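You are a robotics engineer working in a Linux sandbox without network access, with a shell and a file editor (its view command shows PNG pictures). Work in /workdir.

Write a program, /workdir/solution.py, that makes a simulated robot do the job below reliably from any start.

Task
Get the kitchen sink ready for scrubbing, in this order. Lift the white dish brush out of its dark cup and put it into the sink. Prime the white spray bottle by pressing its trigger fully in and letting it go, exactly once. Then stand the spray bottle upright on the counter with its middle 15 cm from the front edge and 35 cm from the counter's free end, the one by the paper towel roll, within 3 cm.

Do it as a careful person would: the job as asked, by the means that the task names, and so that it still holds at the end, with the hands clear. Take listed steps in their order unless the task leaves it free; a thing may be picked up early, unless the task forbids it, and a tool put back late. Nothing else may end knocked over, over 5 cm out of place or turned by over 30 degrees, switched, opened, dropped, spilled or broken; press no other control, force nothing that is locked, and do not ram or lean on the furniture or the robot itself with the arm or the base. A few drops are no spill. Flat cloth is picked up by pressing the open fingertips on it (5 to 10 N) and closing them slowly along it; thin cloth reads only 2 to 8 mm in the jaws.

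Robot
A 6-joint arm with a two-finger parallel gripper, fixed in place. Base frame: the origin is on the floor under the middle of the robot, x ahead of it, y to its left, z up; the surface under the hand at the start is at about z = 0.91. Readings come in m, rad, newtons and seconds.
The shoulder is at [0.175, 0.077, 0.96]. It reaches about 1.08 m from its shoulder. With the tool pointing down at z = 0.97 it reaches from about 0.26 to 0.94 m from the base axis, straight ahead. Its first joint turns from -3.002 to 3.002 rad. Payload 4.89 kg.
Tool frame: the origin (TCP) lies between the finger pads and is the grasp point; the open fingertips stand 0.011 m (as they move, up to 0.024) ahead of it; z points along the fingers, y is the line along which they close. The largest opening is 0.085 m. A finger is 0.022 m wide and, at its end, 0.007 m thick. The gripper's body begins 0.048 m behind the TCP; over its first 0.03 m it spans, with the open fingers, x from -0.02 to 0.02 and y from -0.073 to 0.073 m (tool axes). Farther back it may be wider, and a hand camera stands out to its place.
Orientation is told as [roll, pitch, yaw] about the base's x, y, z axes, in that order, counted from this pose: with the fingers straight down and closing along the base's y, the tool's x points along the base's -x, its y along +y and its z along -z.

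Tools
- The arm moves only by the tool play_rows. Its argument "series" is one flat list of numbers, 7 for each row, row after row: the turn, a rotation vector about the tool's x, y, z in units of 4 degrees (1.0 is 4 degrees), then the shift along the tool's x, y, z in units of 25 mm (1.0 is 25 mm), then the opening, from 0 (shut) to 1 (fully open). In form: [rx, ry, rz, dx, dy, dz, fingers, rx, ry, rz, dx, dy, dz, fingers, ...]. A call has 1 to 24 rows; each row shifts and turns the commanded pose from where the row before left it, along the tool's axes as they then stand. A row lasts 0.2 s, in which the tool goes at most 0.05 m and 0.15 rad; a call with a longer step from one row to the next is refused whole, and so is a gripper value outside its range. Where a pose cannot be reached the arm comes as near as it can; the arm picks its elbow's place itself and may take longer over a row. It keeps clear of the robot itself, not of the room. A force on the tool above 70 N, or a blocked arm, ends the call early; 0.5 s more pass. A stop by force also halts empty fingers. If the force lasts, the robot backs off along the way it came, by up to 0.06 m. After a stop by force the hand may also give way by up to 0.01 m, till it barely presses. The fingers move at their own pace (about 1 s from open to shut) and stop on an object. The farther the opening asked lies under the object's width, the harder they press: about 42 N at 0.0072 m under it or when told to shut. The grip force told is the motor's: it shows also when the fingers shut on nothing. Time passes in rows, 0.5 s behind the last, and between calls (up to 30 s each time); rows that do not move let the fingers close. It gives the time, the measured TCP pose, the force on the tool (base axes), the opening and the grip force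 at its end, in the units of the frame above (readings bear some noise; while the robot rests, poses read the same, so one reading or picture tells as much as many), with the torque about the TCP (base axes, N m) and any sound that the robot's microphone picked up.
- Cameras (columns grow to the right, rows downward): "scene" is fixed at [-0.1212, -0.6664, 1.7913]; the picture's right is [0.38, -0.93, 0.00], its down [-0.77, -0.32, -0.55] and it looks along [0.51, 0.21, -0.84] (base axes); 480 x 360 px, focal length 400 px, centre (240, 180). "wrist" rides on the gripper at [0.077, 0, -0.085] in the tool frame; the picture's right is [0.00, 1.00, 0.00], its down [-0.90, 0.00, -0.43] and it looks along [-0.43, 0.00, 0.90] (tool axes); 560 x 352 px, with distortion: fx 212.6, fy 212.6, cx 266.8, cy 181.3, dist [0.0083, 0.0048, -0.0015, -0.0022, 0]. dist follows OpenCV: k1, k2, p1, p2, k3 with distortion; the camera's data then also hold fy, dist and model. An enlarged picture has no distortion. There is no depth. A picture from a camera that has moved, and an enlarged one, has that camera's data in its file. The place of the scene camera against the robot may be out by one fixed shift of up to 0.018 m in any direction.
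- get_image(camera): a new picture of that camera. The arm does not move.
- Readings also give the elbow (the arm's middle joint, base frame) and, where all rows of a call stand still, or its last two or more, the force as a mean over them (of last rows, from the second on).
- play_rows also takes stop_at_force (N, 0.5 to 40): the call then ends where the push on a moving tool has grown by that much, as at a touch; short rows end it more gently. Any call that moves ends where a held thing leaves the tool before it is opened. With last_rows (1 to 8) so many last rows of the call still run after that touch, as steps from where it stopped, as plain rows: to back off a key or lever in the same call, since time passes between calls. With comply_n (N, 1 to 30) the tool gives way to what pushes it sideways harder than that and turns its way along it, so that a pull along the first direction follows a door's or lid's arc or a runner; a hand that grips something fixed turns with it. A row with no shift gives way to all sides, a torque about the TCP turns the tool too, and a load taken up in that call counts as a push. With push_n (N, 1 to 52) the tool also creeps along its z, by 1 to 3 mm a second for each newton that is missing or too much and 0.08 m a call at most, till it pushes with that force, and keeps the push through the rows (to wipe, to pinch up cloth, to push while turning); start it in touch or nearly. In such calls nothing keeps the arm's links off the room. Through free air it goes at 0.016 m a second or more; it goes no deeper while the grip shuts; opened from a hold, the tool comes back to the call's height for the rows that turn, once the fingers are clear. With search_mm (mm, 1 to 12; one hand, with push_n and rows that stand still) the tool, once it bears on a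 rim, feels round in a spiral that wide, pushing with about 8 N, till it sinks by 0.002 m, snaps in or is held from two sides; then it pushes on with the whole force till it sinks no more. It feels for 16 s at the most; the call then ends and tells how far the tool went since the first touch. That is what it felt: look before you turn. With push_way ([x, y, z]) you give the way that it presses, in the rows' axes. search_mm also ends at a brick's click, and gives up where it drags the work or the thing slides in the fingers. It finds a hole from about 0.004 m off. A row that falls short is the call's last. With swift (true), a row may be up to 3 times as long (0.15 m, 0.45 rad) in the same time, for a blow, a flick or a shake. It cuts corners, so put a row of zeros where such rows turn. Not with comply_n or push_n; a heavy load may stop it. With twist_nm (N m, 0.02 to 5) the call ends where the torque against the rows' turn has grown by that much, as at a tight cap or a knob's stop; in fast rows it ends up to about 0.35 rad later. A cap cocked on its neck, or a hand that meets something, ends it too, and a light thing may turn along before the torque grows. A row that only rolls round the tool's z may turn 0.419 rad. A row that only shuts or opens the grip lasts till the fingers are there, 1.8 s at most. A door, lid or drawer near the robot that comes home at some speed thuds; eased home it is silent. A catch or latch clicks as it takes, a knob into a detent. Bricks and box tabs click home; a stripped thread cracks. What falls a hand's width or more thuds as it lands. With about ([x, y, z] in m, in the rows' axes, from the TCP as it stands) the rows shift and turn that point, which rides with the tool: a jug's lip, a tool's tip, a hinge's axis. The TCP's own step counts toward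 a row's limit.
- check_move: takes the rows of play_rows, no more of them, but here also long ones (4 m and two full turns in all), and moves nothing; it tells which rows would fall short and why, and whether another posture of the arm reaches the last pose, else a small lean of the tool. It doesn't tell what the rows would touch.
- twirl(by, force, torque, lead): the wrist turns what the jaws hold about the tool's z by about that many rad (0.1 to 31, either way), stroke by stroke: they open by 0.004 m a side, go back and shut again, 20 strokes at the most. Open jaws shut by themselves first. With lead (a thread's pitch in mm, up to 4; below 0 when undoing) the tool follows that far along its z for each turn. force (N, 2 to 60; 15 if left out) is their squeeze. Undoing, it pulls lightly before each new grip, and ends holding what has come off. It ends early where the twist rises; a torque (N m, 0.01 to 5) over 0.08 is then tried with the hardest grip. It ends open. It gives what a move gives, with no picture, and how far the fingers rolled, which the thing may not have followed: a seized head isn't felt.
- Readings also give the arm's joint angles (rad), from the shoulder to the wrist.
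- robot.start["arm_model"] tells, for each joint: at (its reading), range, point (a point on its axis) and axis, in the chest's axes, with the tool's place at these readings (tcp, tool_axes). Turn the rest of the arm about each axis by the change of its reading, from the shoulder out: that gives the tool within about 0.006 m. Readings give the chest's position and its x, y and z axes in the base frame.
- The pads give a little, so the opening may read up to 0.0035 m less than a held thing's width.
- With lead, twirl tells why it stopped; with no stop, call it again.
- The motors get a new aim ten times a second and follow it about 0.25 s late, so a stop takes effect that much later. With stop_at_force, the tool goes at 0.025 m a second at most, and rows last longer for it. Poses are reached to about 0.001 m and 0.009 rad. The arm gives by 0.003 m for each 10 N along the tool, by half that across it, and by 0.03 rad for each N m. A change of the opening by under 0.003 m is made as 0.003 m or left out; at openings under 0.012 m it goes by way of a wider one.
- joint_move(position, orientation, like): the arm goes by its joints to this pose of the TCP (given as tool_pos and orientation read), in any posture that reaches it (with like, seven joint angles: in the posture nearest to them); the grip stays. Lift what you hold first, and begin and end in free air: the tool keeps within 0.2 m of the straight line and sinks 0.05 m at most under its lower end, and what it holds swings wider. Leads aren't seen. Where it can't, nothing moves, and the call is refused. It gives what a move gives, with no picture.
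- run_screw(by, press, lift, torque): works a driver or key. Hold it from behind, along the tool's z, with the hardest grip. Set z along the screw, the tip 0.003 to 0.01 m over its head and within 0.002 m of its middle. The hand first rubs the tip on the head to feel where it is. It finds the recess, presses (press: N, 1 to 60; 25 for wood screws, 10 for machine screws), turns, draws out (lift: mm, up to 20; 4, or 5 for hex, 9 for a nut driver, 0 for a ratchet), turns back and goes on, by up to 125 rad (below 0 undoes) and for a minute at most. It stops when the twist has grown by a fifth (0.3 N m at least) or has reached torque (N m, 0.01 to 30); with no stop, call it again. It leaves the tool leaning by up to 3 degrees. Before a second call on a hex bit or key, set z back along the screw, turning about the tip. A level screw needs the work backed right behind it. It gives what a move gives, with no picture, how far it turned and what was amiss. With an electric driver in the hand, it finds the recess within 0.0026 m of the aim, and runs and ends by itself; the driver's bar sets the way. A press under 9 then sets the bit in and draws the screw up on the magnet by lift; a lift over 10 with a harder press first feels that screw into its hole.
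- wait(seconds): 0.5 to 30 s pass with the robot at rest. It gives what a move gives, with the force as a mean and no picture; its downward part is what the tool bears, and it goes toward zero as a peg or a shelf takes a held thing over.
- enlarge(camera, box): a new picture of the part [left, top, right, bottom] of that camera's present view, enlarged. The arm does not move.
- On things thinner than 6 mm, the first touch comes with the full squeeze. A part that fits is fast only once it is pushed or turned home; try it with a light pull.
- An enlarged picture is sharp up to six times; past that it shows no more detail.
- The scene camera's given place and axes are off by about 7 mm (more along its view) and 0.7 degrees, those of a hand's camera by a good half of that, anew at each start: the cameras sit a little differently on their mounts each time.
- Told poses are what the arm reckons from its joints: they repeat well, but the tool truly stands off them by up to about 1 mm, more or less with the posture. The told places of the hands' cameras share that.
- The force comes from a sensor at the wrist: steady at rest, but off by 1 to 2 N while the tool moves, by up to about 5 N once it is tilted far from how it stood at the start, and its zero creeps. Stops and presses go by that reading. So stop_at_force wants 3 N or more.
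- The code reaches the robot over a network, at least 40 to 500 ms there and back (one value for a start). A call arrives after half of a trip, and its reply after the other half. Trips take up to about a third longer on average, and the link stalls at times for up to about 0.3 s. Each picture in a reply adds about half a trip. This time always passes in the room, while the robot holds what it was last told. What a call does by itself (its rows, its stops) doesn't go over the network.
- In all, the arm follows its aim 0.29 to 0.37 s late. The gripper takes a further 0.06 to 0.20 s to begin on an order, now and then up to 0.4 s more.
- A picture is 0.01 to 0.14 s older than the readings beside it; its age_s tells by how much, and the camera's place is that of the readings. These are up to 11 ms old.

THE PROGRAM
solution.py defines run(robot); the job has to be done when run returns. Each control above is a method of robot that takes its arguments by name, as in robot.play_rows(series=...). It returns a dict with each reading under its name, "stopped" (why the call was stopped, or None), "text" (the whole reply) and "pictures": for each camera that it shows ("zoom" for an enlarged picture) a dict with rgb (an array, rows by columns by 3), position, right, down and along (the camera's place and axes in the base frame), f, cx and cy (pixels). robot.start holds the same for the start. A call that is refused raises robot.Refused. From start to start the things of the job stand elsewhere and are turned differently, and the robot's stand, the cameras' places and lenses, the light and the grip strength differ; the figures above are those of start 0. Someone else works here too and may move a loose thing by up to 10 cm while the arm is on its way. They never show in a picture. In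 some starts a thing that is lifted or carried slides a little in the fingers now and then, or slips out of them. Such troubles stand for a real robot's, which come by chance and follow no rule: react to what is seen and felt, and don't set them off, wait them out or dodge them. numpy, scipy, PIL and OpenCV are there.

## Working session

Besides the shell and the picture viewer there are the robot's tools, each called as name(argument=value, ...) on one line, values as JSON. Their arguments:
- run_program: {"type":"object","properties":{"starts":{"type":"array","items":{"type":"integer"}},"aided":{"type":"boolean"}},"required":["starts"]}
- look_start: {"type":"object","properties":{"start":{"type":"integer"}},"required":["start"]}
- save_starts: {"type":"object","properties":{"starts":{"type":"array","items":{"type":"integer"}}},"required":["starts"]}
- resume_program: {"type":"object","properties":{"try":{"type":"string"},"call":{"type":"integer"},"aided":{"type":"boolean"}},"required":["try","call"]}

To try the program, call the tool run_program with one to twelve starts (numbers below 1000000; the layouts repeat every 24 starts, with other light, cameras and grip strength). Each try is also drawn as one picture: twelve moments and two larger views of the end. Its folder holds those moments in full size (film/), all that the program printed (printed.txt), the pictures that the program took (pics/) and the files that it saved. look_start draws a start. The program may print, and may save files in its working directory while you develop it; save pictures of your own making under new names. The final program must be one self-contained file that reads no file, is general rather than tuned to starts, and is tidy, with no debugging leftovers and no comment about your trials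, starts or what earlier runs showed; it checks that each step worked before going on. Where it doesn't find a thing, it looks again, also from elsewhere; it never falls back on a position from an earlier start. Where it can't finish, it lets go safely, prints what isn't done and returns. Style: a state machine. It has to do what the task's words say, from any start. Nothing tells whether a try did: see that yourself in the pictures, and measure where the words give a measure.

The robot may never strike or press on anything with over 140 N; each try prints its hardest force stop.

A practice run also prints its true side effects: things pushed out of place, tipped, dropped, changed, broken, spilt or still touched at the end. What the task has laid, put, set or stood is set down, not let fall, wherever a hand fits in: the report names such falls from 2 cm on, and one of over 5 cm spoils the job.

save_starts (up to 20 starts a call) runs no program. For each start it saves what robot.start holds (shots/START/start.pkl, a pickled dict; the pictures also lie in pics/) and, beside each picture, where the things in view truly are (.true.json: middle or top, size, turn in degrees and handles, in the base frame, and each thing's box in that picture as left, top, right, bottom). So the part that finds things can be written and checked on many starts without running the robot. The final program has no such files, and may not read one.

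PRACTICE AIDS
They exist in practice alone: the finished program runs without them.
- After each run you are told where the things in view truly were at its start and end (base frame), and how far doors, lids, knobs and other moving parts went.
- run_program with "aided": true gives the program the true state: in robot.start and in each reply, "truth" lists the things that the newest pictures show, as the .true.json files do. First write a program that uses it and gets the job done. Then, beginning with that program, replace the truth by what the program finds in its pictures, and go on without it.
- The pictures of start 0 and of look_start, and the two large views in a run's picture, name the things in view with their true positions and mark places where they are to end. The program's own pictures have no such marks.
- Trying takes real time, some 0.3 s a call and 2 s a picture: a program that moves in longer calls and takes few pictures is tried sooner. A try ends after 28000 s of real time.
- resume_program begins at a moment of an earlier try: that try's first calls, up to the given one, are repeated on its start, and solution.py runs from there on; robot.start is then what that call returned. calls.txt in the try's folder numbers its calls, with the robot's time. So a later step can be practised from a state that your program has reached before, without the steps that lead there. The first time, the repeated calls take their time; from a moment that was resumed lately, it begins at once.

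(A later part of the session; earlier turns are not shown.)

```bash
cd /workdir && mkdir -p dev && cat > dev/tab.py <<'E'
import pickle,json,numpy as np
from PIL import Image
for s in range(24):
    d=pickle.load(open(f'shots/{s}/start.pkl','rb'))
    T={}
    for c in('scene','wrist'):
        for t in json.load(open(f'shots/{s}/pics/000_{c}.true.json'))['things']: T[t['name']]=t
    print('==',s,d['tool_pos'],d['orientation'],d['joint angles'],d['pictures']['scene']['position'],d['pictures']['scene']['along'],d['pictures']['scene']['f'],d['pictures']['wrist']['f'], d['chest position'])
    for n,t in T.items():
        if 'jar' in n: continue
        print('   ',n,{k:v for k,v in t.items() if k not in('name','box')})
for c in('scene','wrist'):
  for b in range(2):
    ims=[Image.open(f'shots/{s}/pics/000_{c}.png') for s in range(12*b,12*b+12)]
    w,h=ims[0].size
    M=Image.new('RGB',(w*4,h*3))
    for i,im in enumerate(ims): M.paste(im,(i%4*w,i//4*h))
    M.save(f'dev/m_{c}{b}.png')
E
python3 dev/tab.py > dev/tab.txt; head -c 29000 dev/tab.txt
```

```text
== 0 [0.4293, -0.3095, 1.2579] [0.0, 0.0, 0.0] [-0.979, -0.028, 0.0, 1.302, 1.272, 1.571, -0.979] [-0.1212 -0.6664  1.7913] [ 0.5089  0.209  -0.8351] 399.8 212.6 [-0.0001, -0.0, 0.9599]
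    dish brush {'centre': [0.429, -0.577, 1.044], 'size': [0.068, 0.042, 0.271], 'yaw': -146.0, 'tilt': 26, 'foot_top_z': [0.906, 1.181]}
    kitchen sink {'centre': [0.166, -0.795, 0.826], 'size': [0.406, 0.516, 0.172], 'yaw': -45.0, 'tilt': 0, 'foot_top_z': [0.74, 0.912]}
    spray bottle trigger {'centre': [0.456, -0.385, 1.135], 'handles': [[0.451, -0.39, 1.13]], 'moves': 'turns', 'axis': [0.71, -0.71, 0.0], 'pivot': [0.459, -0.383, 1.158], 'now': -0.0, 'shut_open': [0.0, 20.0]}
    spray bottle {'centre': [0.482, -0.36, 1.045], 'size': [0.111, 0.058, 0.27], 'yaw': 45.0, 'tilt': 0, 'foot_top_z': [0.91, 1.18]}
    kitchen counter {'top': [0.431, -0.346, 0.91], 'size': [0.26, 0.38], 'yaw': -45.0}
    paper towel roll {'centre': [0.665, -0.422, 1.058], 'size': [0.128, 0.128, 0.28], 'yaw': -45.0, 'tilt': 0, 'foot_top_z': [0.918, 1.198]}
    dish soap bottle {'centre': [0.579, -0.537, 1.035], 'size': [0.09, 0.054, 0.25], 'yaw': -75.0, 'tilt': 0, 'foot_top_z': [0.91, 1.16]}
    paper towel stand {'centre': [0.662, -0.421, 1.075], 'size': [0.156, 0.15, 0.33], 'yaw': 155.0, 'tilt': 0, 'foot_top_z': [0.91, 1.24]}
    brush cup {'centre': [0.469, -0.6, 0.96], 'size': [0.068, 0.068, 0.1], 'yaw': -45.0, 'tilt': 0, 'foot_top_z': [0.91, 1.01]}
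== 1 [-0.0431, -0.5589, 1.156] [0.0, 0.003, 0.002] [-1.99, 0.143, 0.0, 1.384, 1.529, 1.573, -1.991] [-0.2577 -0.8845  1.6336] [ 0.6475  0.3895 -0.655 ] 425.2 212.6 [0.0001, 0.0001, 0.9601]
    dish brush {'centre': [0.394, -0.613, 1.044], 'size': [0.068, 0.042, 0.271], 'yaw': -146.0, 'tilt': 26, 'foot_top_z': [0.906, 1.181]}
    kitchen sink {'centre': [0.131, -0.831, 0.826], 'size': [0.406, 0.516, 0.172], 'yaw': -45.0, 'tilt': 0, 'foot_top_z': [0.74, 0.912]}
    spray bottle trigger {'centre': [0.365, -0.346, 1.135], 'handles': [[0.361, -0.351, 1.13]], 'moves': 'turns', 'axis': [0.71, -0.71, 0.0], 'pivot': [0.368, -0.343, 1.158], 'now': -0.0, 'shut_open': [0.0, 20.0]}
    spray bottle {'centre': [0.391, -0.32, 1.045], 'size': [0.111, 0.058, 0.27], 'yaw': 45.0, 'tilt': 0, 'foot_top_z': [0.91, 1.18]}
    kitchen counter {'top': [0.396, -0.382, 0.91], 'size': [0.26, 0.38], 'yaw': -45.0}
    faucet spout {'centre': [0.215, -0.911, 1.049], 'moves': 'turns', 'axis': [0.0, 0.0, 1.0], 'pivot': [0.306, -1.006, 1.0], 'now': 0.0, 'shut_open': [-35.0, 35.0]}
== 2 [0.215, -0.3236, 1.2741] [0.002, 0.0, 0.0] [-1.506, -0.307, 0.0, 1.482, 1.175, 1.571, -1.506] [-0.5016 -0.557   1.9988] [ 0.6679  0.0319 -0.7436] 494.5 212.6 [0.0001, -0.0001, 0.96]
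    dish brush {'centre': [0.394, -0.613, 1.044], 'size': [0.068, 0.042, 0.271], 'yaw': -146.0, 'tilt': 26, 'foot_top_z': [0.906, 1.181]}
    kitchen sink {'centre': [0.131, -0.831, 0.826], 'size': [0.406, 0.516, 0.172], 'yaw': -45.0, 'tilt': 0, 'foot_top_z': [0.74, 0.912]}
    spray bottle trigger {'centre': [0.4, -0.409, 1.135], 'handles': [[0.395, -0.414, 1.13]], 'moves': 'turns', 'axis': [0.71, -0.71, 0.0], 'pivot': [0.403, -0.406, 1.158], 'now': -0.0, 'shut_open': [0.0, 20.0]}
    spray bottle {'centre': [0.426, -0.383, 1.045], 'size': [0.111, 0.058, 0.27], 'yaw': 45.0, 'tilt': 0, 'foot_top_z': [0.91, 1.18]}
    kitchen counter {'top': [0.396, -0.382, 0.91], 'size': [0.26, 0.38], 'yaw': -45.0}
== 3 [0.2669, -0.392, 1.2284] [-0.002, -0.002, 0.0] [-1.393, -0.14, 0.0, 1.48, 1.342, 1.571, -1.393] [-0.531  -0.886   1.8804] [ 0.6857  0.3137 -0.6568] 494.5 212.6 [0.0, 0.0, 0.9599]
    dish brush {'centre': [0.394, -0.613, 1.044], 'size': [0.068, 0.042, 0.271], 'yaw': -146.0, 'tilt': 26, 'foot_top_z': [0.906, 1.181]}
    kitchen sink {'centre': [0.131, -0.831, 0.826], 'size': [0.406, 0.516, 0.172], 'yaw': -45.0, 'tilt': 0, 'foot_top_z': [0.74, 0.912]}
    spray bottle trigger {'centre': [0.446, -0.422, 1.135], 'handles': [[0.441, -0.427, 1.13]], 'moves': 'turns', 'axis': [0.71, -0.71, 0.0], 'pivot': [0.449, -0.419, 1.158], 'now': -0.0, 'shut_open': [0.0, 20.0]}
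    spray bottle {'centre': [0.472, -0.396, 1.045], 'size': [0.111, 0.058, 0.27], 'yaw': 45.0, 'tilt': 0, 'foot_top_z': [0.91, 1.18]}
    kitchen counter {'top': [0.396, -0.382, 0.91], 'size': [0.26, 0.38], 'yaw': -45.0}
    dish soap bottle {'centre': [0.543, -0.572, 1.035], 'size': [0.09, 0.054, 0.25], 'yaw': -75.0, 'tilt': 0, 'foot_top_z': [0.91, 1.16]}
    paper towel roll {'centre': [0.629, -0.457, 1.058], 'size': [0.128, 0.128, 0.28], 'yaw': -45.0, 'tilt': 0, 'foot_top_z': [0.918, 1.198]}
    brush cup {'centre': [0.434, -0.635, 0.96], 'size': [0.068, 0.068, 0.1], 'yaw': -45.0, 'tilt': 0, 'foot_top_z': [0.91, 1.01]}
== 4 [0.3847, -0.3514, 1.278] [-0.002, -0.002, -0.002] [-1.11, -0.023, 0.0, 1.243, 1.222, 1.571, -1.108] [-0.0944 -0.9986  1.6607] [ 0.4251  0.5555 -0.7147] 367.7 212.6 [0.0, 0.0002, 0.9599]
    dish brush {'centre': [0.394, -0.613, 1.044], 'size': [0.068, 0.042, 0.271], 'yaw': -146.0, 'tilt': 26, 'foot_top_z': [0.906, 1.181]}
    kitchen sink {'centre': [0.131, -0.831, 0.826], 'size': [0.406, 0.516, 0.172], 'yaw': -45.0, 'tilt': 0, 'foot_top_z': [0.74, 0.912]}
    spray bottle trigger {'centre': [0.433, -0.401, 1.135], 'handles': [[0.429, -0.406, 1.13]], 'moves': 'turns', 'axis': [0.71, -0.71, 0.0], 'pivot': [0.436, -0.398, 1.158], 'now': -0.0, 'shut_open': [0.0, 20.0]}
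    spray bottle {'centre': [0.459, -0.375, 1.045], 'size': [0.111, 0.058, 0.27], 'yaw': 45.0, 'tilt': 0, 'foot_top_z': [0.91, 1.18]}
    kitchen counter {'top': [0.396, -0.382, 0.91], 'size': [0.26, 0.38], 'yaw': -45.0}
    paper towel roll {'centre': [0.629, -0.457, 1.058], 'size': [0.128, 0.128, 0.28], 'yaw': -45.0, 'tilt': 0, 'foot_top_z': [0.918, 1.198]}
    dish soap bottle {'centre': [0.543, -0.572, 1.035], 'size': [0.09, 0.054, 0.25], 'yaw': -75.0, 'tilt': 0, 'foot_top_z': [0.91, 1.16]}
    paper towel stand {'centre': [0.627, -0.456, 1.075], 'size': [0.156, 0.15, 0.33], 'yaw': 155.0, 'tilt': 0, 'foot_top_z': [0.91, 1.24]}
    brush cup {'centre': [0.434, -0.635, 0.96], 'size': [0.068, 0.068, 0.1], 'yaw': -45.0, 'tilt': 0, 'foot_top_z': [0.91, 1.01]}
== 5 [0.4493, -0.1527, 1.2572] [-0.002, -0.002, 0.002] [-0.7, -0.183, 0.0, 1.44, 1.258, 1.571, -0.702] [0.166  0.4826 1.5126] [ 0.4777 -0.6944 -0.5381] 463.3 212.6 [-0.0002, 0.0001, 0.9602]
    dish brush {'centre': [0.712, -0.155, 1.044], 'size': [0.068, 0.042, 0.271], 'yaw': -101.0, 'tilt': 26, 'foot_top_z': [0.906, 1.181]}
    kitchen sink {'centre': [0.68, -0.495, 0.826], 'size': [0.406, 0.516, 0.172], 'yaw': 0.0, 'tilt': 0, 'foot_top_z': [0.74, 0.912]}
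    spray bottle trigger {'centre': [0.584, 0.008, 1.135], 'handles': [[0.584, 0.001, 1.13]], 'moves': 'turns', 'axis': [1.0, 0.0, 0.0], 'pivot': [0.584, 0.012, 1.158], 'now': -0.0, 'shut_open': [0.0, 20.0]}
    spray bottle {'centre': [0.584, 0.044, 1.045], 'size': [0.111, 0.058, 0.27], 'yaw': 90.0, 'tilt': 0, 'foot_top_z': [0.91, 1.18]}
    kitchen counter {'top': [0.55, 0.01, 0.91], 'size': [0.26, 0.38], 'yaw': 0.0}
    brush cup {'centre': [0.756, -0.143, 0.96], 'size': [0.068, 0.068, 0.1], 'yaw': 0.0, 'tilt': 0, 'foot_top_z': [0.91, 1.01]}
    dish soap bottle {'centre': [0.789, -0.02, 1.035], 'size': [0.09, 0.054, 0.25], 'yaw': -30.0, 'tilt': 0, 'foot_top_z': [0.91, 1.16]}
== 6 [0.5134, -0.2252, 1.2015] [0.0, 0.0, 0.0] [-0.73, 0.002, 0.0, 1.421, 1.421, 1.571, -0.73] [-0.2403 -0.5753  1.731 ] [ 0.6475  0.1121 -0.7538] 423.3 212.6 [-0.0002, -0.0001, 0.9602]
    dish brush {'centre': [0.429, -0.577, 1.044], 'size': [0.068, 0.042, 0.271], 'yaw': -146.0, 'tilt': 26, 'foot_top_z': [0.906, 1.181]}
    kitchen sink {'centre': [0.166, -0.795, 0.826], 'size': [0.406, 0.516, 0.172], 'yaw': -45.0, 'tilt': 0, 'foot_top_z': [0.74, 0.912]}
    spray bottle trigger {'centre': [0.408, -0.347, 1.135], 'handles': [[0.403, -0.352, 1.13]], 'moves': 'turns', 'axis': [0.71, -0.71, 0.0], 'pivot': [0.411, -0.344, 1.158], 'now': -0.0, 'shut_open': [0.0, 20.0]}
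    spray bottle {'centre': [0.434, -0.321, 1.045], 'size': [0.111, 0.058, 0.27], 'yaw': 45.0, 'tilt': 0, 'foot_top_z': [0.91, 1.18]}
    paper towel roll {'centre': [0.665, -0.422, 1.058], 'size': [0.128, 0.128, 0.28], 'yaw': -45.0, 'tilt': 0, 'foot_top_z': [0.918, 1.198]}
    paper towel stand {'centre': [0.662, -0.421, 1.075], 'size': [0.156, 0.15, 0.33], 'yaw': 155.0, 'tilt': 0, 'foot_top_z': [0.91, 1.24]}
    dish soap bottle {'centre': [0.579, -0.537, 1.035], 'size': [0.09, 0.054, 0.25], 'yaw': -75.0, 'tilt': 0, 'foot_top_z': [0.91, 1.16]}
== 7 [0.4592, -0.3207, 1.1989] [0.002, 0.002, 0.002] [-0.942, 0.016, 0.0, 1.412, 1.426, 1.571, -0.942] [-0.4968 -0.8556  1.883 ] [ 0.6713  0.3281 -0.6646] 494.5 212.6 [-0.0001, 0.0001, 0.9602]
    dish brush {'centre': [0.43, -0.577, 1.044], 'size': [0.068, 0.042, 0.271], 'yaw': -146.0, 'tilt': 26, 'foot_top_z': [0.906, 1.181]}
    kitchen sink {'centre': [0.166, -0.795, 0.826], 'size': [0.406, 0.516, 0.172], 'yaw': -45.0, 'tilt': 0, 'foot_top_z': [0.74, 0.912]}
    spray bottle trigger {'centre': [0.411, -0.344, 1.135], 'handles': [[0.406, -0.349, 1.13]], 'moves': 'turns', 'axis': [0.71, -0.71, 0.01], 'pivot': [0.414, -0.341, 1.158], 'now': -0.0, 'shut_open': [0.0, 20.0]}
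    spray bottle {'centre': [0.438, -0.319, 1.045], 'size': [0.111, 0.058, 0.27], 'yaw': 45.0, 'tilt': 1, 'foot_top_z': [0.91, 1.18]}
    kitchen counter {'top': [0.431, -0.346, 0.91], 'size': [0.26, 0.38], 'yaw': -45.0}
    paper towel roll {'centre': [0.665, -0.422, 1.058], 'size': [0.128, 0.128, 0.28], 'yaw': -45.0, 'tilt': 0, 'foot_top_z': [0.918, 1.198]}
    dish soap bottle {'centre': [0.579, -0.536, 1.035], 'size': [0.09, 0.054, 0.25], 'yaw': -75.0, 'tilt': 0, 'foot_top_z': [0.91, 1.16]}
    paper towel stand {'centre': [0.662, -0.421, 1.075], 'size': [0.156, 0.15, 0.33], 'yaw': 155.0, 'tilt': 0, 'foot_top_z': [0.91, 1.24]}
    brush cup {'centre': [0.469, -0.6, 0.96], 'size': [0.068, 0.068, 0.1], 'yaw': -45.0, 'tilt': 0, 'foot_top_z': [0.91, 1.01]}
== 8 [0.1559, -0.4625, 1.185] [0.0, 0.0, 0.0] [-1.655, -0.087, 0.0, 1.546, 1.461, 1.571, -1.655] [0.3748 0.4508 1.877 ] [-0.0307 -0.7576 -0.652 ] 494.5 212.6 [0.0, -0.0001, 0.9599]
    dish brush {'centre': [0.43, -0.577, 1.044], 'size': [0.068, 0.042, 0.271], 'yaw': -146.0, 'tilt': 26, 'foot_top_z': [0.906, 1.181]}
    kitchen sink {'centre': [0.166, -0.795, 0.826], 'size': [0.406, 0.516, 0.172], 'yaw': -45.0, 'tilt': 0, 'foot_top_z': [0.74, 0.912]}
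    spray bottle trigger {'centre': [0.467, -0.394, 1.135], 'handles': [[0.462, -0.399, 1.13]], 'moves': 'turns', 'axis': [0.71, -0.71, 0.0], 'pivot': [0.47, -0.392, 1.158], 'now': -0.0, 'shut_open': [0.0, 20.0]}
    spray bottle {'centre': [0.493, -0.369, 1.045], 'size': [0.111, 0.058, 0.27], 'yaw': 45.0, 'tilt': 0, 'foot_top_z': [0.91, 1.18]}
    kitchen counter {'top': [0.431, -0.346, 0.91], 'size': [0.26, 0.38], 'yaw': -45.0}
    brush cup {'centre': [0.469, -0.6, 0.96], 'size': [0.068, 0.068, 0.1], 'yaw': -45.0, 'tilt': 0, 'foot_top_z': [0.91, 1.01]}
    faucet spout {'centre': [0.251, -0.876, 1.049], 'moves': 'turns', 'axis': [0.0, 0.0, 1.0], 'pivot': [0.342, -0.971, 1.0], 'now': 0.0, 'shut_open': [-35.0, 35.0]}
== 9 [0.462, -0.1062, 1.2655] [0.0, 0.0, 0.0] [-0.586, -0.182, 0.0, 1.415, 1.234, 1.571, -0.586] [ 0.2188 -0.7942  1.5291] [ 0.3584  0.7861 -0.5035] 424.5 212.6 [0.0, 0.0001, 0.9598]
    dish brush {'centre': [0.712, -0.105, 1.044], 'size': [0.068, 0.042, 0.271], 'yaw': -101.0, 'tilt': 26, 'foot_top_z': [0.906, 1.181]}
    kitchen sink {'centre': [0.68, -0.445, 0.826], 'size': [0.406, 0.516, 0.172], 'yaw': 0.0, 'tilt': 0, 'foot_top_z': [0.74, 0.912]}
    spray bottle trigger {'centre': [0.447, 0.054, 1.135], 'handles': [[0.447, 0.047, 1.13]], 'moves': 'turns', 'axis': [1.0, 0.0, 0.0], 'pivot': [0.447, 0.058, 1.158], 'now': -0.0, 'shut_open': [0.0, 20.0]}
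    spray bottle {'centre': [0.447, 0.09, 1.045], 'size': [0.111, 0.058, 0.27], 'yaw': 90.0, 'tilt': 0, 'foot_top_z': [0.91, 1.18]}
    kitchen counter {'top': [0.55, 0.06, 0.91], 'size': [0.26, 0.38], 'yaw': 0.0}
    dish soap bottle {'centre': [0.789, 0.03, 1.035], 'size': [0.09, 0.054, 0.25], 'yaw': -30.0, 'tilt': 0, 'foot_top_z': [0.91, 1.16]}
    brush cup {'centre': [0.756, -0.093, 0.96], 'size': [0.068, 0.068, 0.1], 'yaw': 0.0, 'tilt': 0, 'foot_top_z': [0.91, 1.01]}
== 10 [-0.1216, -0.7664, 1.1548] [0.002, 0.0, 0.002] [-1.974, 0.834, 0.0, 0.34, 1.173, 1.571, -1.976] [-0.1582 -0.9411  1.8144] [ 0.4286  0.4538 -0.7813] 414.1 212.6 [0.0001, 0.0, 0.9599]
    dish brush {'centre': [0.394, -0.613, 1.044], 'size': [0.068, 0.042, 0.271], 'yaw': -146.0, 'tilt': 26, 'foot_top_z': [0.906, 1.181]}
    kitchen sink {'centre': [0.131, -0.831, 0.826], 'size': [0.406, 0.516, 0.172], 'yaw': -45.0, 'tilt': 0, 'foot_top_z': [0.74, 0.912]}
    spray bottle trigger {'centre': [0.364, -0.333, 1.135], 'handles': [[0.359, -0.338, 1.13]], 'moves': 'turns', 'axis': [0.71, -0.71, 0.0], 'pivot': [0.367, -0.33, 1.158], 'now': -0.0, 'shut_open': [0.0, 20.0]}
    spray bottle {'centre': [0.39, -0.307, 1.045], 'size': [0.111, 0.058, 0.27], 'yaw': 45.0, 'tilt': 0, 'foot_top_z': [0.91, 1.18]}
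    kitchen counter {'top': [0.396, -0.382, 0.91], 'size': [0.26, 0.38], 'yaw': -45.0}
    mug {'centre': [-0.178, -1.036, 1.04], 'size': [0.133, 0.094, 0.115], 'yaw': 125.0, 'tilt': 180, 'foot_top_z': [0.982, 1.098], 'handles': [[-0.212, -0.988, 1.032]]}
    drinking glass {'centre': [-0.279, -1.057, 1.048], 'size': [0.064, 0.061, 0.13], 'yaw': -45.0, 'tilt': 0, 'foot_top_z': [0.982, 1.113]}
    faucet spout {'centre': [0.215, -0.911, 1.049], 'moves': 'turns', 'axis': [0.0, 0.0, 1.0], 'pivot': [0.306, -1.006, 1.0], 'now': 0.0, 'shut_open': [-35.0, 35.0]}
    mixing tub {'centre': [-0.064, -1.191, 1.075], 'size': [0.144, 0.137, 0.185], 'yaw': -45.0, 'tilt': 180, 'foot_top_z': [0.982, 1.168]}
== 11 [0.3034, -0.4089, 1.2384] [0.0, 0.0, 0.002] [-1.319, -0.054, 0.0, 1.379, 1.323, 1.571, -1.321] [-0.0919 -0.8812  1.7875] [ 0.37    0.3885 -0.8439] 362.9 212.6 [0.0002, -0.0, 0.9601]
    dish brush {'centre': [0.359, -0.648, 1.044], 'size': [0.068, 0.042, 0.271], 'yaw': -146.0, 'tilt': 26, 'foot_top_z': [0.906, 1.181]}
    kitchen sink {'centre': [0.096, -0.866, 0.826], 'size': [0.406, 0.516, 0.172], 'yaw': -45.0, 'tilt': 0, 'foot_top_z': [0.74, 0.912]}
    spray bottle trigger {'centre': [0.39, -0.433, 1.135], 'handles': [[0.385, -0.438, 1.13]], 'moves': 'turns', 'axis': [0.71, -0.71, 0.0], 'pivot': [0.393, -0.43, 1.158], 'now': -0.0, 'shut_open': [0.0, 20.0]}
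    spray bottle {'centre': [0.416, -0.407, 1.045], 'size': [0.111, 0.058, 0.27], 'yaw': 45.0, 'tilt': 0, 'foot_top_z': [0.91, 1.18]}
    kitchen counter {'top': [0.361, -0.417, 0.91], 'size': [0.26, 0.38], 'yaw': -45.0}
    paper towel roll {'centre': [0.594, -0.493, 1.058], 'size': [0.128, 0.128, 0.28], 'yaw': -45.0, 'tilt': 0, 'foot_top_z': [0.918, 1.198]}
    dish soap bottle {'centre': [0.508, -0.607, 1.035], 'size': [0.09, 0.054, 0.25], 'yaw': -75.0, 'tilt': 0, 'foot_top_z': [0.91, 1.16]}
    brush cup {'centre': [0.399, -0.671, 0.96], 'size': [0.068, 0.068, 0.1], 'yaw': -45.0, 'tilt': 0, 'foot_top_z': [0.91, 1.01]}
    paper towel stand {'centre': [0.591, -0.491, 1.075], 'size': [0.156, 0.15, 0.33], 'yaw': 155.0, 'tilt': 0, 'foot_top_z': [0.91, 1.24]}
== 12 [0.1854, -0.437, 1.2312] [0.0, 0.0, 0.002] [-1.59, -0.11, 0.0, 1.449, 1.337, 1.571, -1.592] [0.4855 0.1545 1.5365] [-0.2405 -0.7939 -0.5585] 432.5 212.6 [0.0001, -0.0, 0.96]
    dish brush {'centre': [0.359, -0.648, 1.044], 'size': [0.068, 0.042, 0.271], 'yaw': -146.0, 'tilt': 26, 'foot_top_z': [0.906, 1.181]}
    kitchen sink {'centre': [0.096, -0.866, 0.826], 'size': [0.406, 0.516, 0.172], 'yaw': -45.0, 'tilt': 0, 'foot_top_z': [0.74, 0.912]}
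    spray bottle trigger {'centre': [0.402, -0.447, 1.135], 'handles': [[0.397, -0.452, 1.13]], 'moves': 'turns', 'axis': [0.71, -0.71, 0.0], 'pivot': [0.405, -0.444, 1.158], 'now': -0.0, 'shut_open': [0.0, 20.0]}
    spray bottle {'centre': [0.428, -0.421, 1.045], 'size': [0.111, 0.058, 0.27], 'yaw': 45.0, 'tilt': 0, 'foot_top_z': [0.91, 1.18]}
    kitchen counter {'top': [0.361, -0.417, 0.91], 'size': [0.26, 0.38], 'yaw': -45.0}
    dish soap bottle {'centre': [0.508, -0.607, 1.035], 'size': [0.09, 0.054, 0.25], 'yaw': -75.0, 'tilt': 0, 'foot_top_z': [0.91, 1.16]}
    brush cup {'centre': [0.399, -0.671, 0.96], 'size': [0.068, 0.068, 0.1], 'yaw': -45.0, 'tilt': 0, 'foot_top_z': [0.91, 1.01]}
    paper towel roll {'centre': [0.594, -0.493, 1.058], 'size': [0.128, 0.128, 0.28], 'yaw': -45.0, 'tilt': 0, 'foot_top_z': [0.918, 1.198]}
== 13 [-0.1403, -0.7633, 1.1558] [0.0, 0.0, 0.0] [-1.998, 0.845, 0.0, 0.319, 1.164, 1.571, -1.998] [-0.2197 -0.8702  1.8092] [ 0.4462  0.388  -0.8065] 411.8 212.6 [-0.0001, 0.0, 0.96]
    dish brush {'centre': [0.324, -0.613, 1.044], 'size': [0.068, 0.042, 0.271], 'yaw': -146.0, 'tilt': 26, 'foot_top_z': [0.906, 1.181]}
    kitchen sink {'centre': [0.06, -0.831, 0.826], 'size': [0.406, 0.516, 0.172], 'yaw': -45.0, 'tilt': 0, 'foot_top_z': [0.74, 0.912]}
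    spray bottle trigger {'centre': [0.325, -0.395, 1.135], 'handles': [[0.32, -0.399, 1.13]], 'moves': 'turns', 'axis': [0.71, -0.71, 0.0], 'pivot': [0.328, -0.392, 1.158], 'now': -0.0, 'shut_open': [0.0, 20.0]}
    spray bottle {'centre': [0.351, -0.369, 1.045], 'size': [0.111, 0.058, 0.27], 'yaw': 45.0, 'tilt': 0, 'foot_top_z': [0.91, 1.18]}
    kitchen counter {'top': [0.325, -0.382, 0.91], 'size': [0.26, 0.38], 'yaw': -45.0}
    mug {'centre': [-0.249, -1.036, 1.04], 'size': [0.133, 0.094, 0.115], 'yaw': 125.0, 'tilt': 180, 'foot_top_z': [0.982, 1.098], 'handles': [[-0.283, -0.988, 1.032]]}
    faucet spout {'centre': [0.145, -0.911, 1.049], 'moves': 'turns', 'axis': [0.0, 0.0, 1.0], 'pivot': [0.236, -1.006, 1.0], 'now': 0.0, 'shut_open': [-35.0, 35.0]}
    mixing tub {'centre': [-0.135, -1.192, 1.075], 'size': [0.144, 0.137, 0.185], 'yaw': -45.0, 'tilt': 180, 'foot_top_z': [0.982, 1.168]}
== 14 [0.5096, -0.2337, 1.2114] [0.0, 0.0, 0.002] [-0.747, 0.007, 0.0, 1.389, 1.396, 1.571, -0.749] [-0.3485 -0.86    1.5632] [ 0.7242  0.3637 -0.5859] 431.4 212.6 [-0.0002, -0.0002, 0.9601]
    dish brush {'centre': [0.359, -0.648, 1.044], 'size': [0.068, 0.042, 0.271], 'yaw': -146.0, 'tilt': 26, 'foot_top_z': [0.906, 1.181]}
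    kitchen sink {'centre': [0.096, -0.866, 0.826], 'size': [0.406, 0.516, 0.172], 'yaw': -45.0, 'tilt': 0, 'foot_top_z': [0.74, 0.912]}
    spray bottle trigger {'centre': [0.366, -0.402, 1.135], 'handles': [[0.361, -0.407, 1.13]], 'moves': 'turns', 'axis': [0.71, -0.71, 0.0], 'pivot': [0.369, -0.399, 1.158], 'now': -0.0, 'shut_open': [0.0, 20.0]}
    spray bottle {'centre': [0.392, -0.376, 1.045], 'size': [0.111, 0.058, 0.27], 'yaw': 45.0, 'tilt': 0, 'foot_top_z': [0.91, 1.18]}
    kitchen counter {'top': [0.361, -0.417, 0.91], 'size': [0.26, 0.38], 'yaw': -45.0}
    paper towel roll {'centre': [0.594, -0.493, 1.058], 'size': [0.128, 0.128, 0.28], 'yaw': -45.0, 'tilt': 0, 'foot_top_z': [0.918, 1.198]}
    paper towel stand {'centre': [0.591, -0.491, 1.075], 'size': [0.156, 0.15, 0.33], 'yaw': 155.0, 'tilt': 0, 'foot_top_z': [0.91, 1.24]}
    dish soap bottle {'centre': [0.508, -0.607, 1.035], 'size': [0.09, 0.054, 0.25], 'yaw': -75.0, 'tilt': 0, 'foot_top_z': [0.91, 1.16]}
== 15 [0.2061, -0.4269, 1.2479] [0.002, 0.002, 0.003] [-1.541, -0.108, 0.0, 1.4, 1.292, 1.573, -1.545] [-0.1507 -1.0344  1.4981] [ 0.5376  0.6568 -0.5288] 408.2 212.6 [-0.0, 0.0001, 0.96]
    dish brush {'centre': [0.43, -0.577, 1.044], 'size': [0.068, 0.042, 0.271], 'yaw': -146.0, 'tilt': 26, 'foot_top_z': [0.906, 1.181]}
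    kitchen sink {'centre': [0.166, -0.795, 0.826], 'size': [0.406, 0.516, 0.172], 'yaw': -45.0, 'tilt': 0, 'foot_top_z': [0.74, 0.912]}
    spray bottle trigger {'centre': [0.464, -0.356, 1.135], 'handles': [[0.459, -0.361, 1.13]], 'moves': 'turns', 'axis': [0.71, -0.71, 0.0], 'pivot': [0.467, -0.353, 1.158], 'now': -0.0, 'shut_open': [0.0, 20.0]}
    spray bottle {'centre': [0.49, -0.33, 1.045], 'size': [0.111, 0.058, 0.27], 'yaw': 45.0, 'tilt': 0, 'foot_top_z': [0.91, 1.18]}
    kitchen counter {'top': [0.431, -0.346, 0.91], 'size': [0.26, 0.38], 'yaw': -45.0}
    brush cup {'centre': [0.469, -0.6, 0.96], 'size': [0.068, 0.068, 0.1], 'yaw': -45.0, 'tilt': 0, 'foot_top_z': [0.91, 1.01]}
== 16 [-0.0441, -0.5586, 1.2254] [0.0, 0.0, 0.0] [-1.993, 0.166, 0.0, 1.178, 1.344, 1.571, -1.995] [-0.223  -0.9952  1.5625] [ 0.5587  0.5794 -0.5934] 399.2 212.6 [0.0, -0.0001, 0.96]
    dish brush {'centre': [0.394, -0.613, 1.044], 'size': [0.068, 0.042, 0.271], 'yaw': -146.0, 'tilt': 26, 'foot_top_z': [0.906, 1.181]}
    kitchen sink {'centre': [0.131, -0.831, 0.826], 'size': [0.406, 0.516, 0.172], 'yaw': -45.0, 'tilt': 0, 'foot_top_z': [0.74, 0.912]}
    spray bottle trigger {'centre': [0.38, -0.342, 1.135], 'handles': [[0.376, -0.347, 1.13]], 'moves': 'turns', 'axis': [0.71, -0.71, 0.0], 'pivot': [0.383, -0.339, 1.158], 'now': -0.0, 'shut_open': [0.0, 20.0]}
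    spray bottle {'centre': [0.406, -0.316, 1.045], 'size': [0.111, 0.058, 0.27], 'yaw': 45.0, 'tilt': 0, 'foot_top_z': [0.91, 1.18]}
    kitchen counter {'top': [0.396, -0.382, 0.91], 'size': [0.26, 0.38], 'yaw': -45.0}
== 17 [0.5105, -0.2323, 1.2205] [-0.001, -0.002, -0.002] [-0.744, 0.009, 0.0, 1.363, 1.374, 1.571, -0.742] [-0.6769 -0.5577  1.848 ] [ 0.7913  0.0593 -0.6085] 494.5 212.6 [-0.0002, 0.0001, 0.9602]
    dish brush {'centre': [0.394, -0.613, 1.044], 'size': [0.068, 0.042, 0.271], 'yaw': -146.0, 'tilt': 26, 'foot_top_z': [0.906, 1.181]}
    kitchen sink {'centre': [0.131, -0.831, 0.826], 'size': [0.406, 0.516, 0.172], 'yaw': -45.0, 'tilt': 0, 'foot_top_z': [0.74, 0.912]}
    spray bottle trigger {'centre': [0.351, -0.346, 1.135], 'handles': [[0.346, -0.351, 1.13]], 'moves': 'turns', 'axis': [0.71, -0.71, 0.0], 'pivot': [0.354, -0.344, 1.158], 'now': -0.0, 'shut_open': [0.0, 20.0]}
    spray bottle {'centre': [0.377, -0.321, 1.045], 'size': [0.111, 0.058, 0.27], 'yaw': 45.0, 'tilt': 0, 'foot_top_z': [0.91, 1.18]}
    kitchen counter {'top': [0.396, -0.382, 0.91], 'size': [0.26, 0.38], 'yaw': -45.0}
    paper towel roll {'centre': [0.629, -0.457, 1.058], 'size': [0.128, 0.128, 0.28], 'yaw': -45.0, 'tilt': 0, 'foot_top_z': [0.918, 1.198]}
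    paper towel stand {'centre': [0.627, -0.456, 1.075], 'size': [0.156, 0.15, 0.33], 'yaw': 155.0, 'tilt': 0, 'foot_top_z': [0.91, 1.24]}
    dish soap bottle {'centre': [0.543, -0.572, 1.035], 'size': [0.09, 0.054, 0.25], 'yaw': -75.0, 'tilt': 0, 'foot_top_z': [0.91, 1.16]}
== 18 [-0.0255, -0.5422, 1.1563] [-0.002, 0.0, 0.0] [-1.976, 0.094, 0.0, 1.436, 1.532, 1.569, -1.974] [-0.1945 -0.4259  1.7719] [ 0.5733 -0.0827 -0.8152] 421.5 212.6 [-0.0, -0.0, 0.96]
    dish brush {'centre': [0.43, -0.577, 1.044], 'size': [0.068, 0.042, 0.271], 'yaw': -146.0, 'tilt': 26, 'foot_top_z': [0.906, 1.181]}
    kitchen sink {'centre': [0.166, -0.795, 0.826], 'size': [0.406, 0.516, 0.172], 'yaw': -45.0, 'tilt': 0, 'foot_top_z': [0.74, 0.912]}
    spray bottle trigger {'centre': [0.45, -0.381, 1.135], 'handles': [[0.446, -0.386, 1.13]], 'moves': 'turns', 'axis': [0.71, -0.71, 0.0], 'pivot': [0.453, -0.378, 1.158], 'now': -0.0, 'shut_open': [0.0, 20.0]}
    spray bottle {'centre': [0.476, -0.355, 1.045], 'size': [0.111, 0.058, 0.27], 'yaw': 45.0, 'tilt': 0, 'foot_top_z': [0.91, 1.18]}
    kitchen counter {'top': [0.431, -0.346, 0.91], 'size': [0.26, 0.38], 'yaw': -45.0}
    faucet spout {'centre': [0.251, -0.876, 1.049], 'moves': 'turns', 'axis': [0.0, 0.0, 1.0], 'pivot': [0.342, -0.971, 1.0], 'now': 0.0, 'shut_open': [-35.0, 35.0]}
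== 19 [0.5596, 0.0232, 1.1963] [0.003, 0.007, 0.002] [-0.225, -0.01, 0.0, 1.443, 1.424, 1.569, -0.227] [ 0.0668 -0.5009  1.6978] [ 0.5938  0.3967 -0.7   ] 405.6 212.6 [0.0001, -0.0001, 0.96]
    dish brush {'centre': [0.712, -0.155, 1.044], 'size': [0.068, 0.042, 0.271], 'yaw': -101.0, 'tilt': 26, 'foot_top_z': [0.906, 1.181]}
    kitchen sink {'centre': [0.68, -0.495, 0.826], 'size': [0.406, 0.516, 0.172], 'yaw': 0.0, 'tilt': 0, 'foot_top_z': [0.74, 0.912]}
    spray bottle trigger {'centre': [0.558, -0.009, 1.135], 'handles': [[0.558, -0.016, 1.13]], 'moves': 'turns', 'axis': [1.0, 0.0, 0.0], 'pivot': [0.558, -0.005, 1.158], 'now': -0.0, 'shut_open': [0.0, 20.0]}
    spray bottle {'centre': [0.558, 0.028, 1.045], 'size': [0.111, 0.058, 0.27], 'yaw': 90.0, 'tilt': 0, 'foot_top_z': [0.91, 1.18]}
    kitchen counter {'top': [0.55, 0.01, 0.91], 'size': [0.26, 0.38], 'yaw': 0.0}
    paper towel roll {'centre': [0.768, 0.121, 1.058], 'size': [0.128, 0.128, 0.28], 'yaw': 0.0, 'tilt': 0, 'foot_top_z': [0.918, 1.198]}
    dish soap bottle {'centre': [0.789, -0.02, 1.035], 'size': [0.09, 0.054, 0.25], 'yaw': -30.0, 'tilt': 0, 'foot_top_z': [0.91, 1.16]}
    paper towel stand {'centre': [0.766, 0.12, 1.075], 'size': [0.156, 0.15, 0.33], 'yaw': -160.0, 'tilt': 0, 'foot_top_z': [0.91, 1.24]}
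    brush cup {'centre': [0.756, -0.143, 0.96], 'size': [0.068, 0.068, 0.1], 'yaw': 0.0, 'tilt': 0, 'foot_top_z': [0.91, 1.01]}
== 20 [0.0977, -0.4549, 1.1796] [0.0, 0.0, 0.002] [-1.787, -0.127, 0.0, 1.595, 1.468, 1.571, -1.787] [0.3731 0.1556 1.5798] [-0.0804 -0.7918 -0.6055] 420.6 212.6 [0.0001, 0.0001, 0.96]
    dish brush {'centre': [0.359, -0.648, 1.044], 'size': [0.068, 0.042, 0.271], 'yaw': -146.0, 'tilt': 26, 'foot_top_z': [0.906, 1.181]}
    kitchen sink {'centre': [0.096, -0.866, 0.826], 'size': [0.406, 0.516, 0.172], 'yaw': -45.0, 'tilt': 0, 'foot_top_z': [0.74, 0.912]}
    spray bottle trigger {'centre': [0.419, -0.454, 1.135], 'handles': [[0.414, -0.459, 1.13]], 'moves': 'turns', 'axis': [0.71, -0.71, 0.0], 'pivot': [0.422, -0.451, 1.158], 'now': -0.0, 'shut_open': [0.0, 20.0]}
    spray bottle {'centre': [0.445, -0.428, 1.045], 'size': [0.111, 0.058, 0.27], 'yaw': 45.0, 'tilt': 0, 'foot_top_z': [0.91, 1.18]}
    kitchen counter {'top': [0.361, -0.417, 0.91], 'size': [0.26, 0.38], 'yaw': -45.0}
    brush cup {'centre': [0.399, -0.671, 0.96], 'size': [0.068, 0.068, 0.1], 'yaw': -45.0, 'tilt': 0, 'foot_top_z': [0.91, 1.01]}
== 21 [0.4467, -0.1745, 1.2331] [-0.002, 0.0, 0.002] [-0.745, -0.183, 0.0, 1.504, 1.321, 1.571, -0.747] [-0.2719 -0.8894  1.5312] [ 0.6374  0.5354 -0.5542] 415.7 212.6 [0.0, -0.0001, 0.96]
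    dish brush {'centre': [0.394, -0.542, 1.044], 'size': [0.068, 0.042, 0.271], 'yaw': -146.0, 'tilt': 26, 'foot_top_z': [0.906, 1.181]}
    kitchen sink {'centre': [0.131, -0.76, 0.826], 'size': [0.406, 0.516, 0.172], 'yaw': -45.0, 'tilt': 0, 'foot_top_z': [0.74, 0.912]}
    spray bottle trigger {'centre': [0.419, -0.31, 1.135], 'handles': [[0.414, -0.315, 1.13]], 'moves': 'turns', 'axis': [0.71, -0.71, 0.0], 'pivot': [0.422, -0.307, 1.158], 'now': -0.0, 'shut_open': [0.0, 20.0]}
    spray bottle {'centre': [0.445, -0.284, 1.045], 'size': [0.111, 0.058, 0.27], 'yaw': 45.0, 'tilt': 0, 'foot_top_z': [0.91, 1.18]}
    kitchen counter {'top': [0.396, -0.311, 0.91], 'size': [0.26, 0.38], 'yaw': -45.0}
    paper towel roll {'centre': [0.629, -0.386, 1.058], 'size': [0.128, 0.128, 0.28], 'yaw': -45.0, 'tilt': 0, 'foot_top_z': [0.918, 1.198]}
    paper towel stand {'centre': [0.627, -0.385, 1.075], 'size': [0.156, 0.15, 0.33], 'yaw': 155.0, 'tilt': 0, 'foot_top_z': [0.91, 1.24]}
    dish soap bottle {'centre': [0.543, -0.501, 1.035], 'size': [0.09, 0.054, 0.25], 'yaw': -75.0, 'tilt': 0, 'foot_top_z': [0.91, 1.16]}
== 22 [0.4268, -0.206, 1.2678] [0.0, 0.0, 0.001] [-0.836, -0.168, 0.0, 1.398, 1.232, 1.571, -0.838] [-0.4122 -0.9708  1.9452] [ 0.5703  0.3981 -0.7185] 494.5 212.6 [0.0001, 0.0002, 0.9601]
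    dish brush {'centre': [0.394, -0.613, 1.044], 'size': [0.068, 0.042, 0.271], 'yaw': -146.0, 'tilt': 26, 'foot_top_z': [0.906, 1.181]}
    kitchen sink {'centre': [0.131, -0.831, 0.826], 'size': [0.406, 0.516, 0.172], 'yaw': -45.0, 'tilt': 0, 'foot_top_z': [0.74, 0.912]}
    spray bottle trigger {'centre': [0.4, -0.402, 1.135], 'handles': [[0.395, -0.406, 1.13]], 'moves': 'turns', 'axis': [0.71, -0.71, 0.0], 'pivot': [0.403, -0.399, 1.158], 'now': -0.0, 'shut_open': [0.0, 20.0]}
    spray bottle {'centre': [0.426, -0.376, 1.045], 'size': [0.111, 0.058, 0.27], 'yaw': 45.0, 'tilt': 0, 'foot_top_z': [0.91, 1.18]}
    kitchen counter {'top': [0.396, -0.382, 0.91], 'size': [0.26, 0.38], 'yaw': -45.0}
    paper towel roll {'centre': [0.629, -0.457, 1.058], 'size': [0.128, 0.128, 0.28], 'yaw': -45.0, 'tilt': 0, 'foot_top_z': [0.918, 1.198]}
== 23 [0.3455, -0.2928, 1.2498] [0.0, 0.0, 0.0] [-1.133, -0.209, 0.0, 1.48, 1.272, 1.571, -1.133] [-0.2718 -0.6306  1.6797] [ 0.718   0.146  -0.6806] 460.2 212.6 [-0.0002, 0.0001, 0.96]
    dish brush {'centre': [0.43, -0.577, 1.044], 'size': [0.068, 0.042, 0.271], 'yaw': -146.0, 'tilt': 26, 'foot_top_z': [0.906, 1.181]}
    kitchen sink {'centre': [0.166, -0.795, 0.826], 'size': [0.406, 0.516, 0.172], 'yaw': -45.0, 'tilt': 0, 'foot_top_z': [0.74, 0.912]}
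    spray bottle trigger {'centre': [0.486, -0.392, 1.135], 'handles': [[0.481, -0.397, 1.13]], 'moves': 'turns', 'axis': [0.71, -0.71, 0.0], 'pivot': [0.489, -0.389, 1.158], 'now': -0.0, 'shut
```

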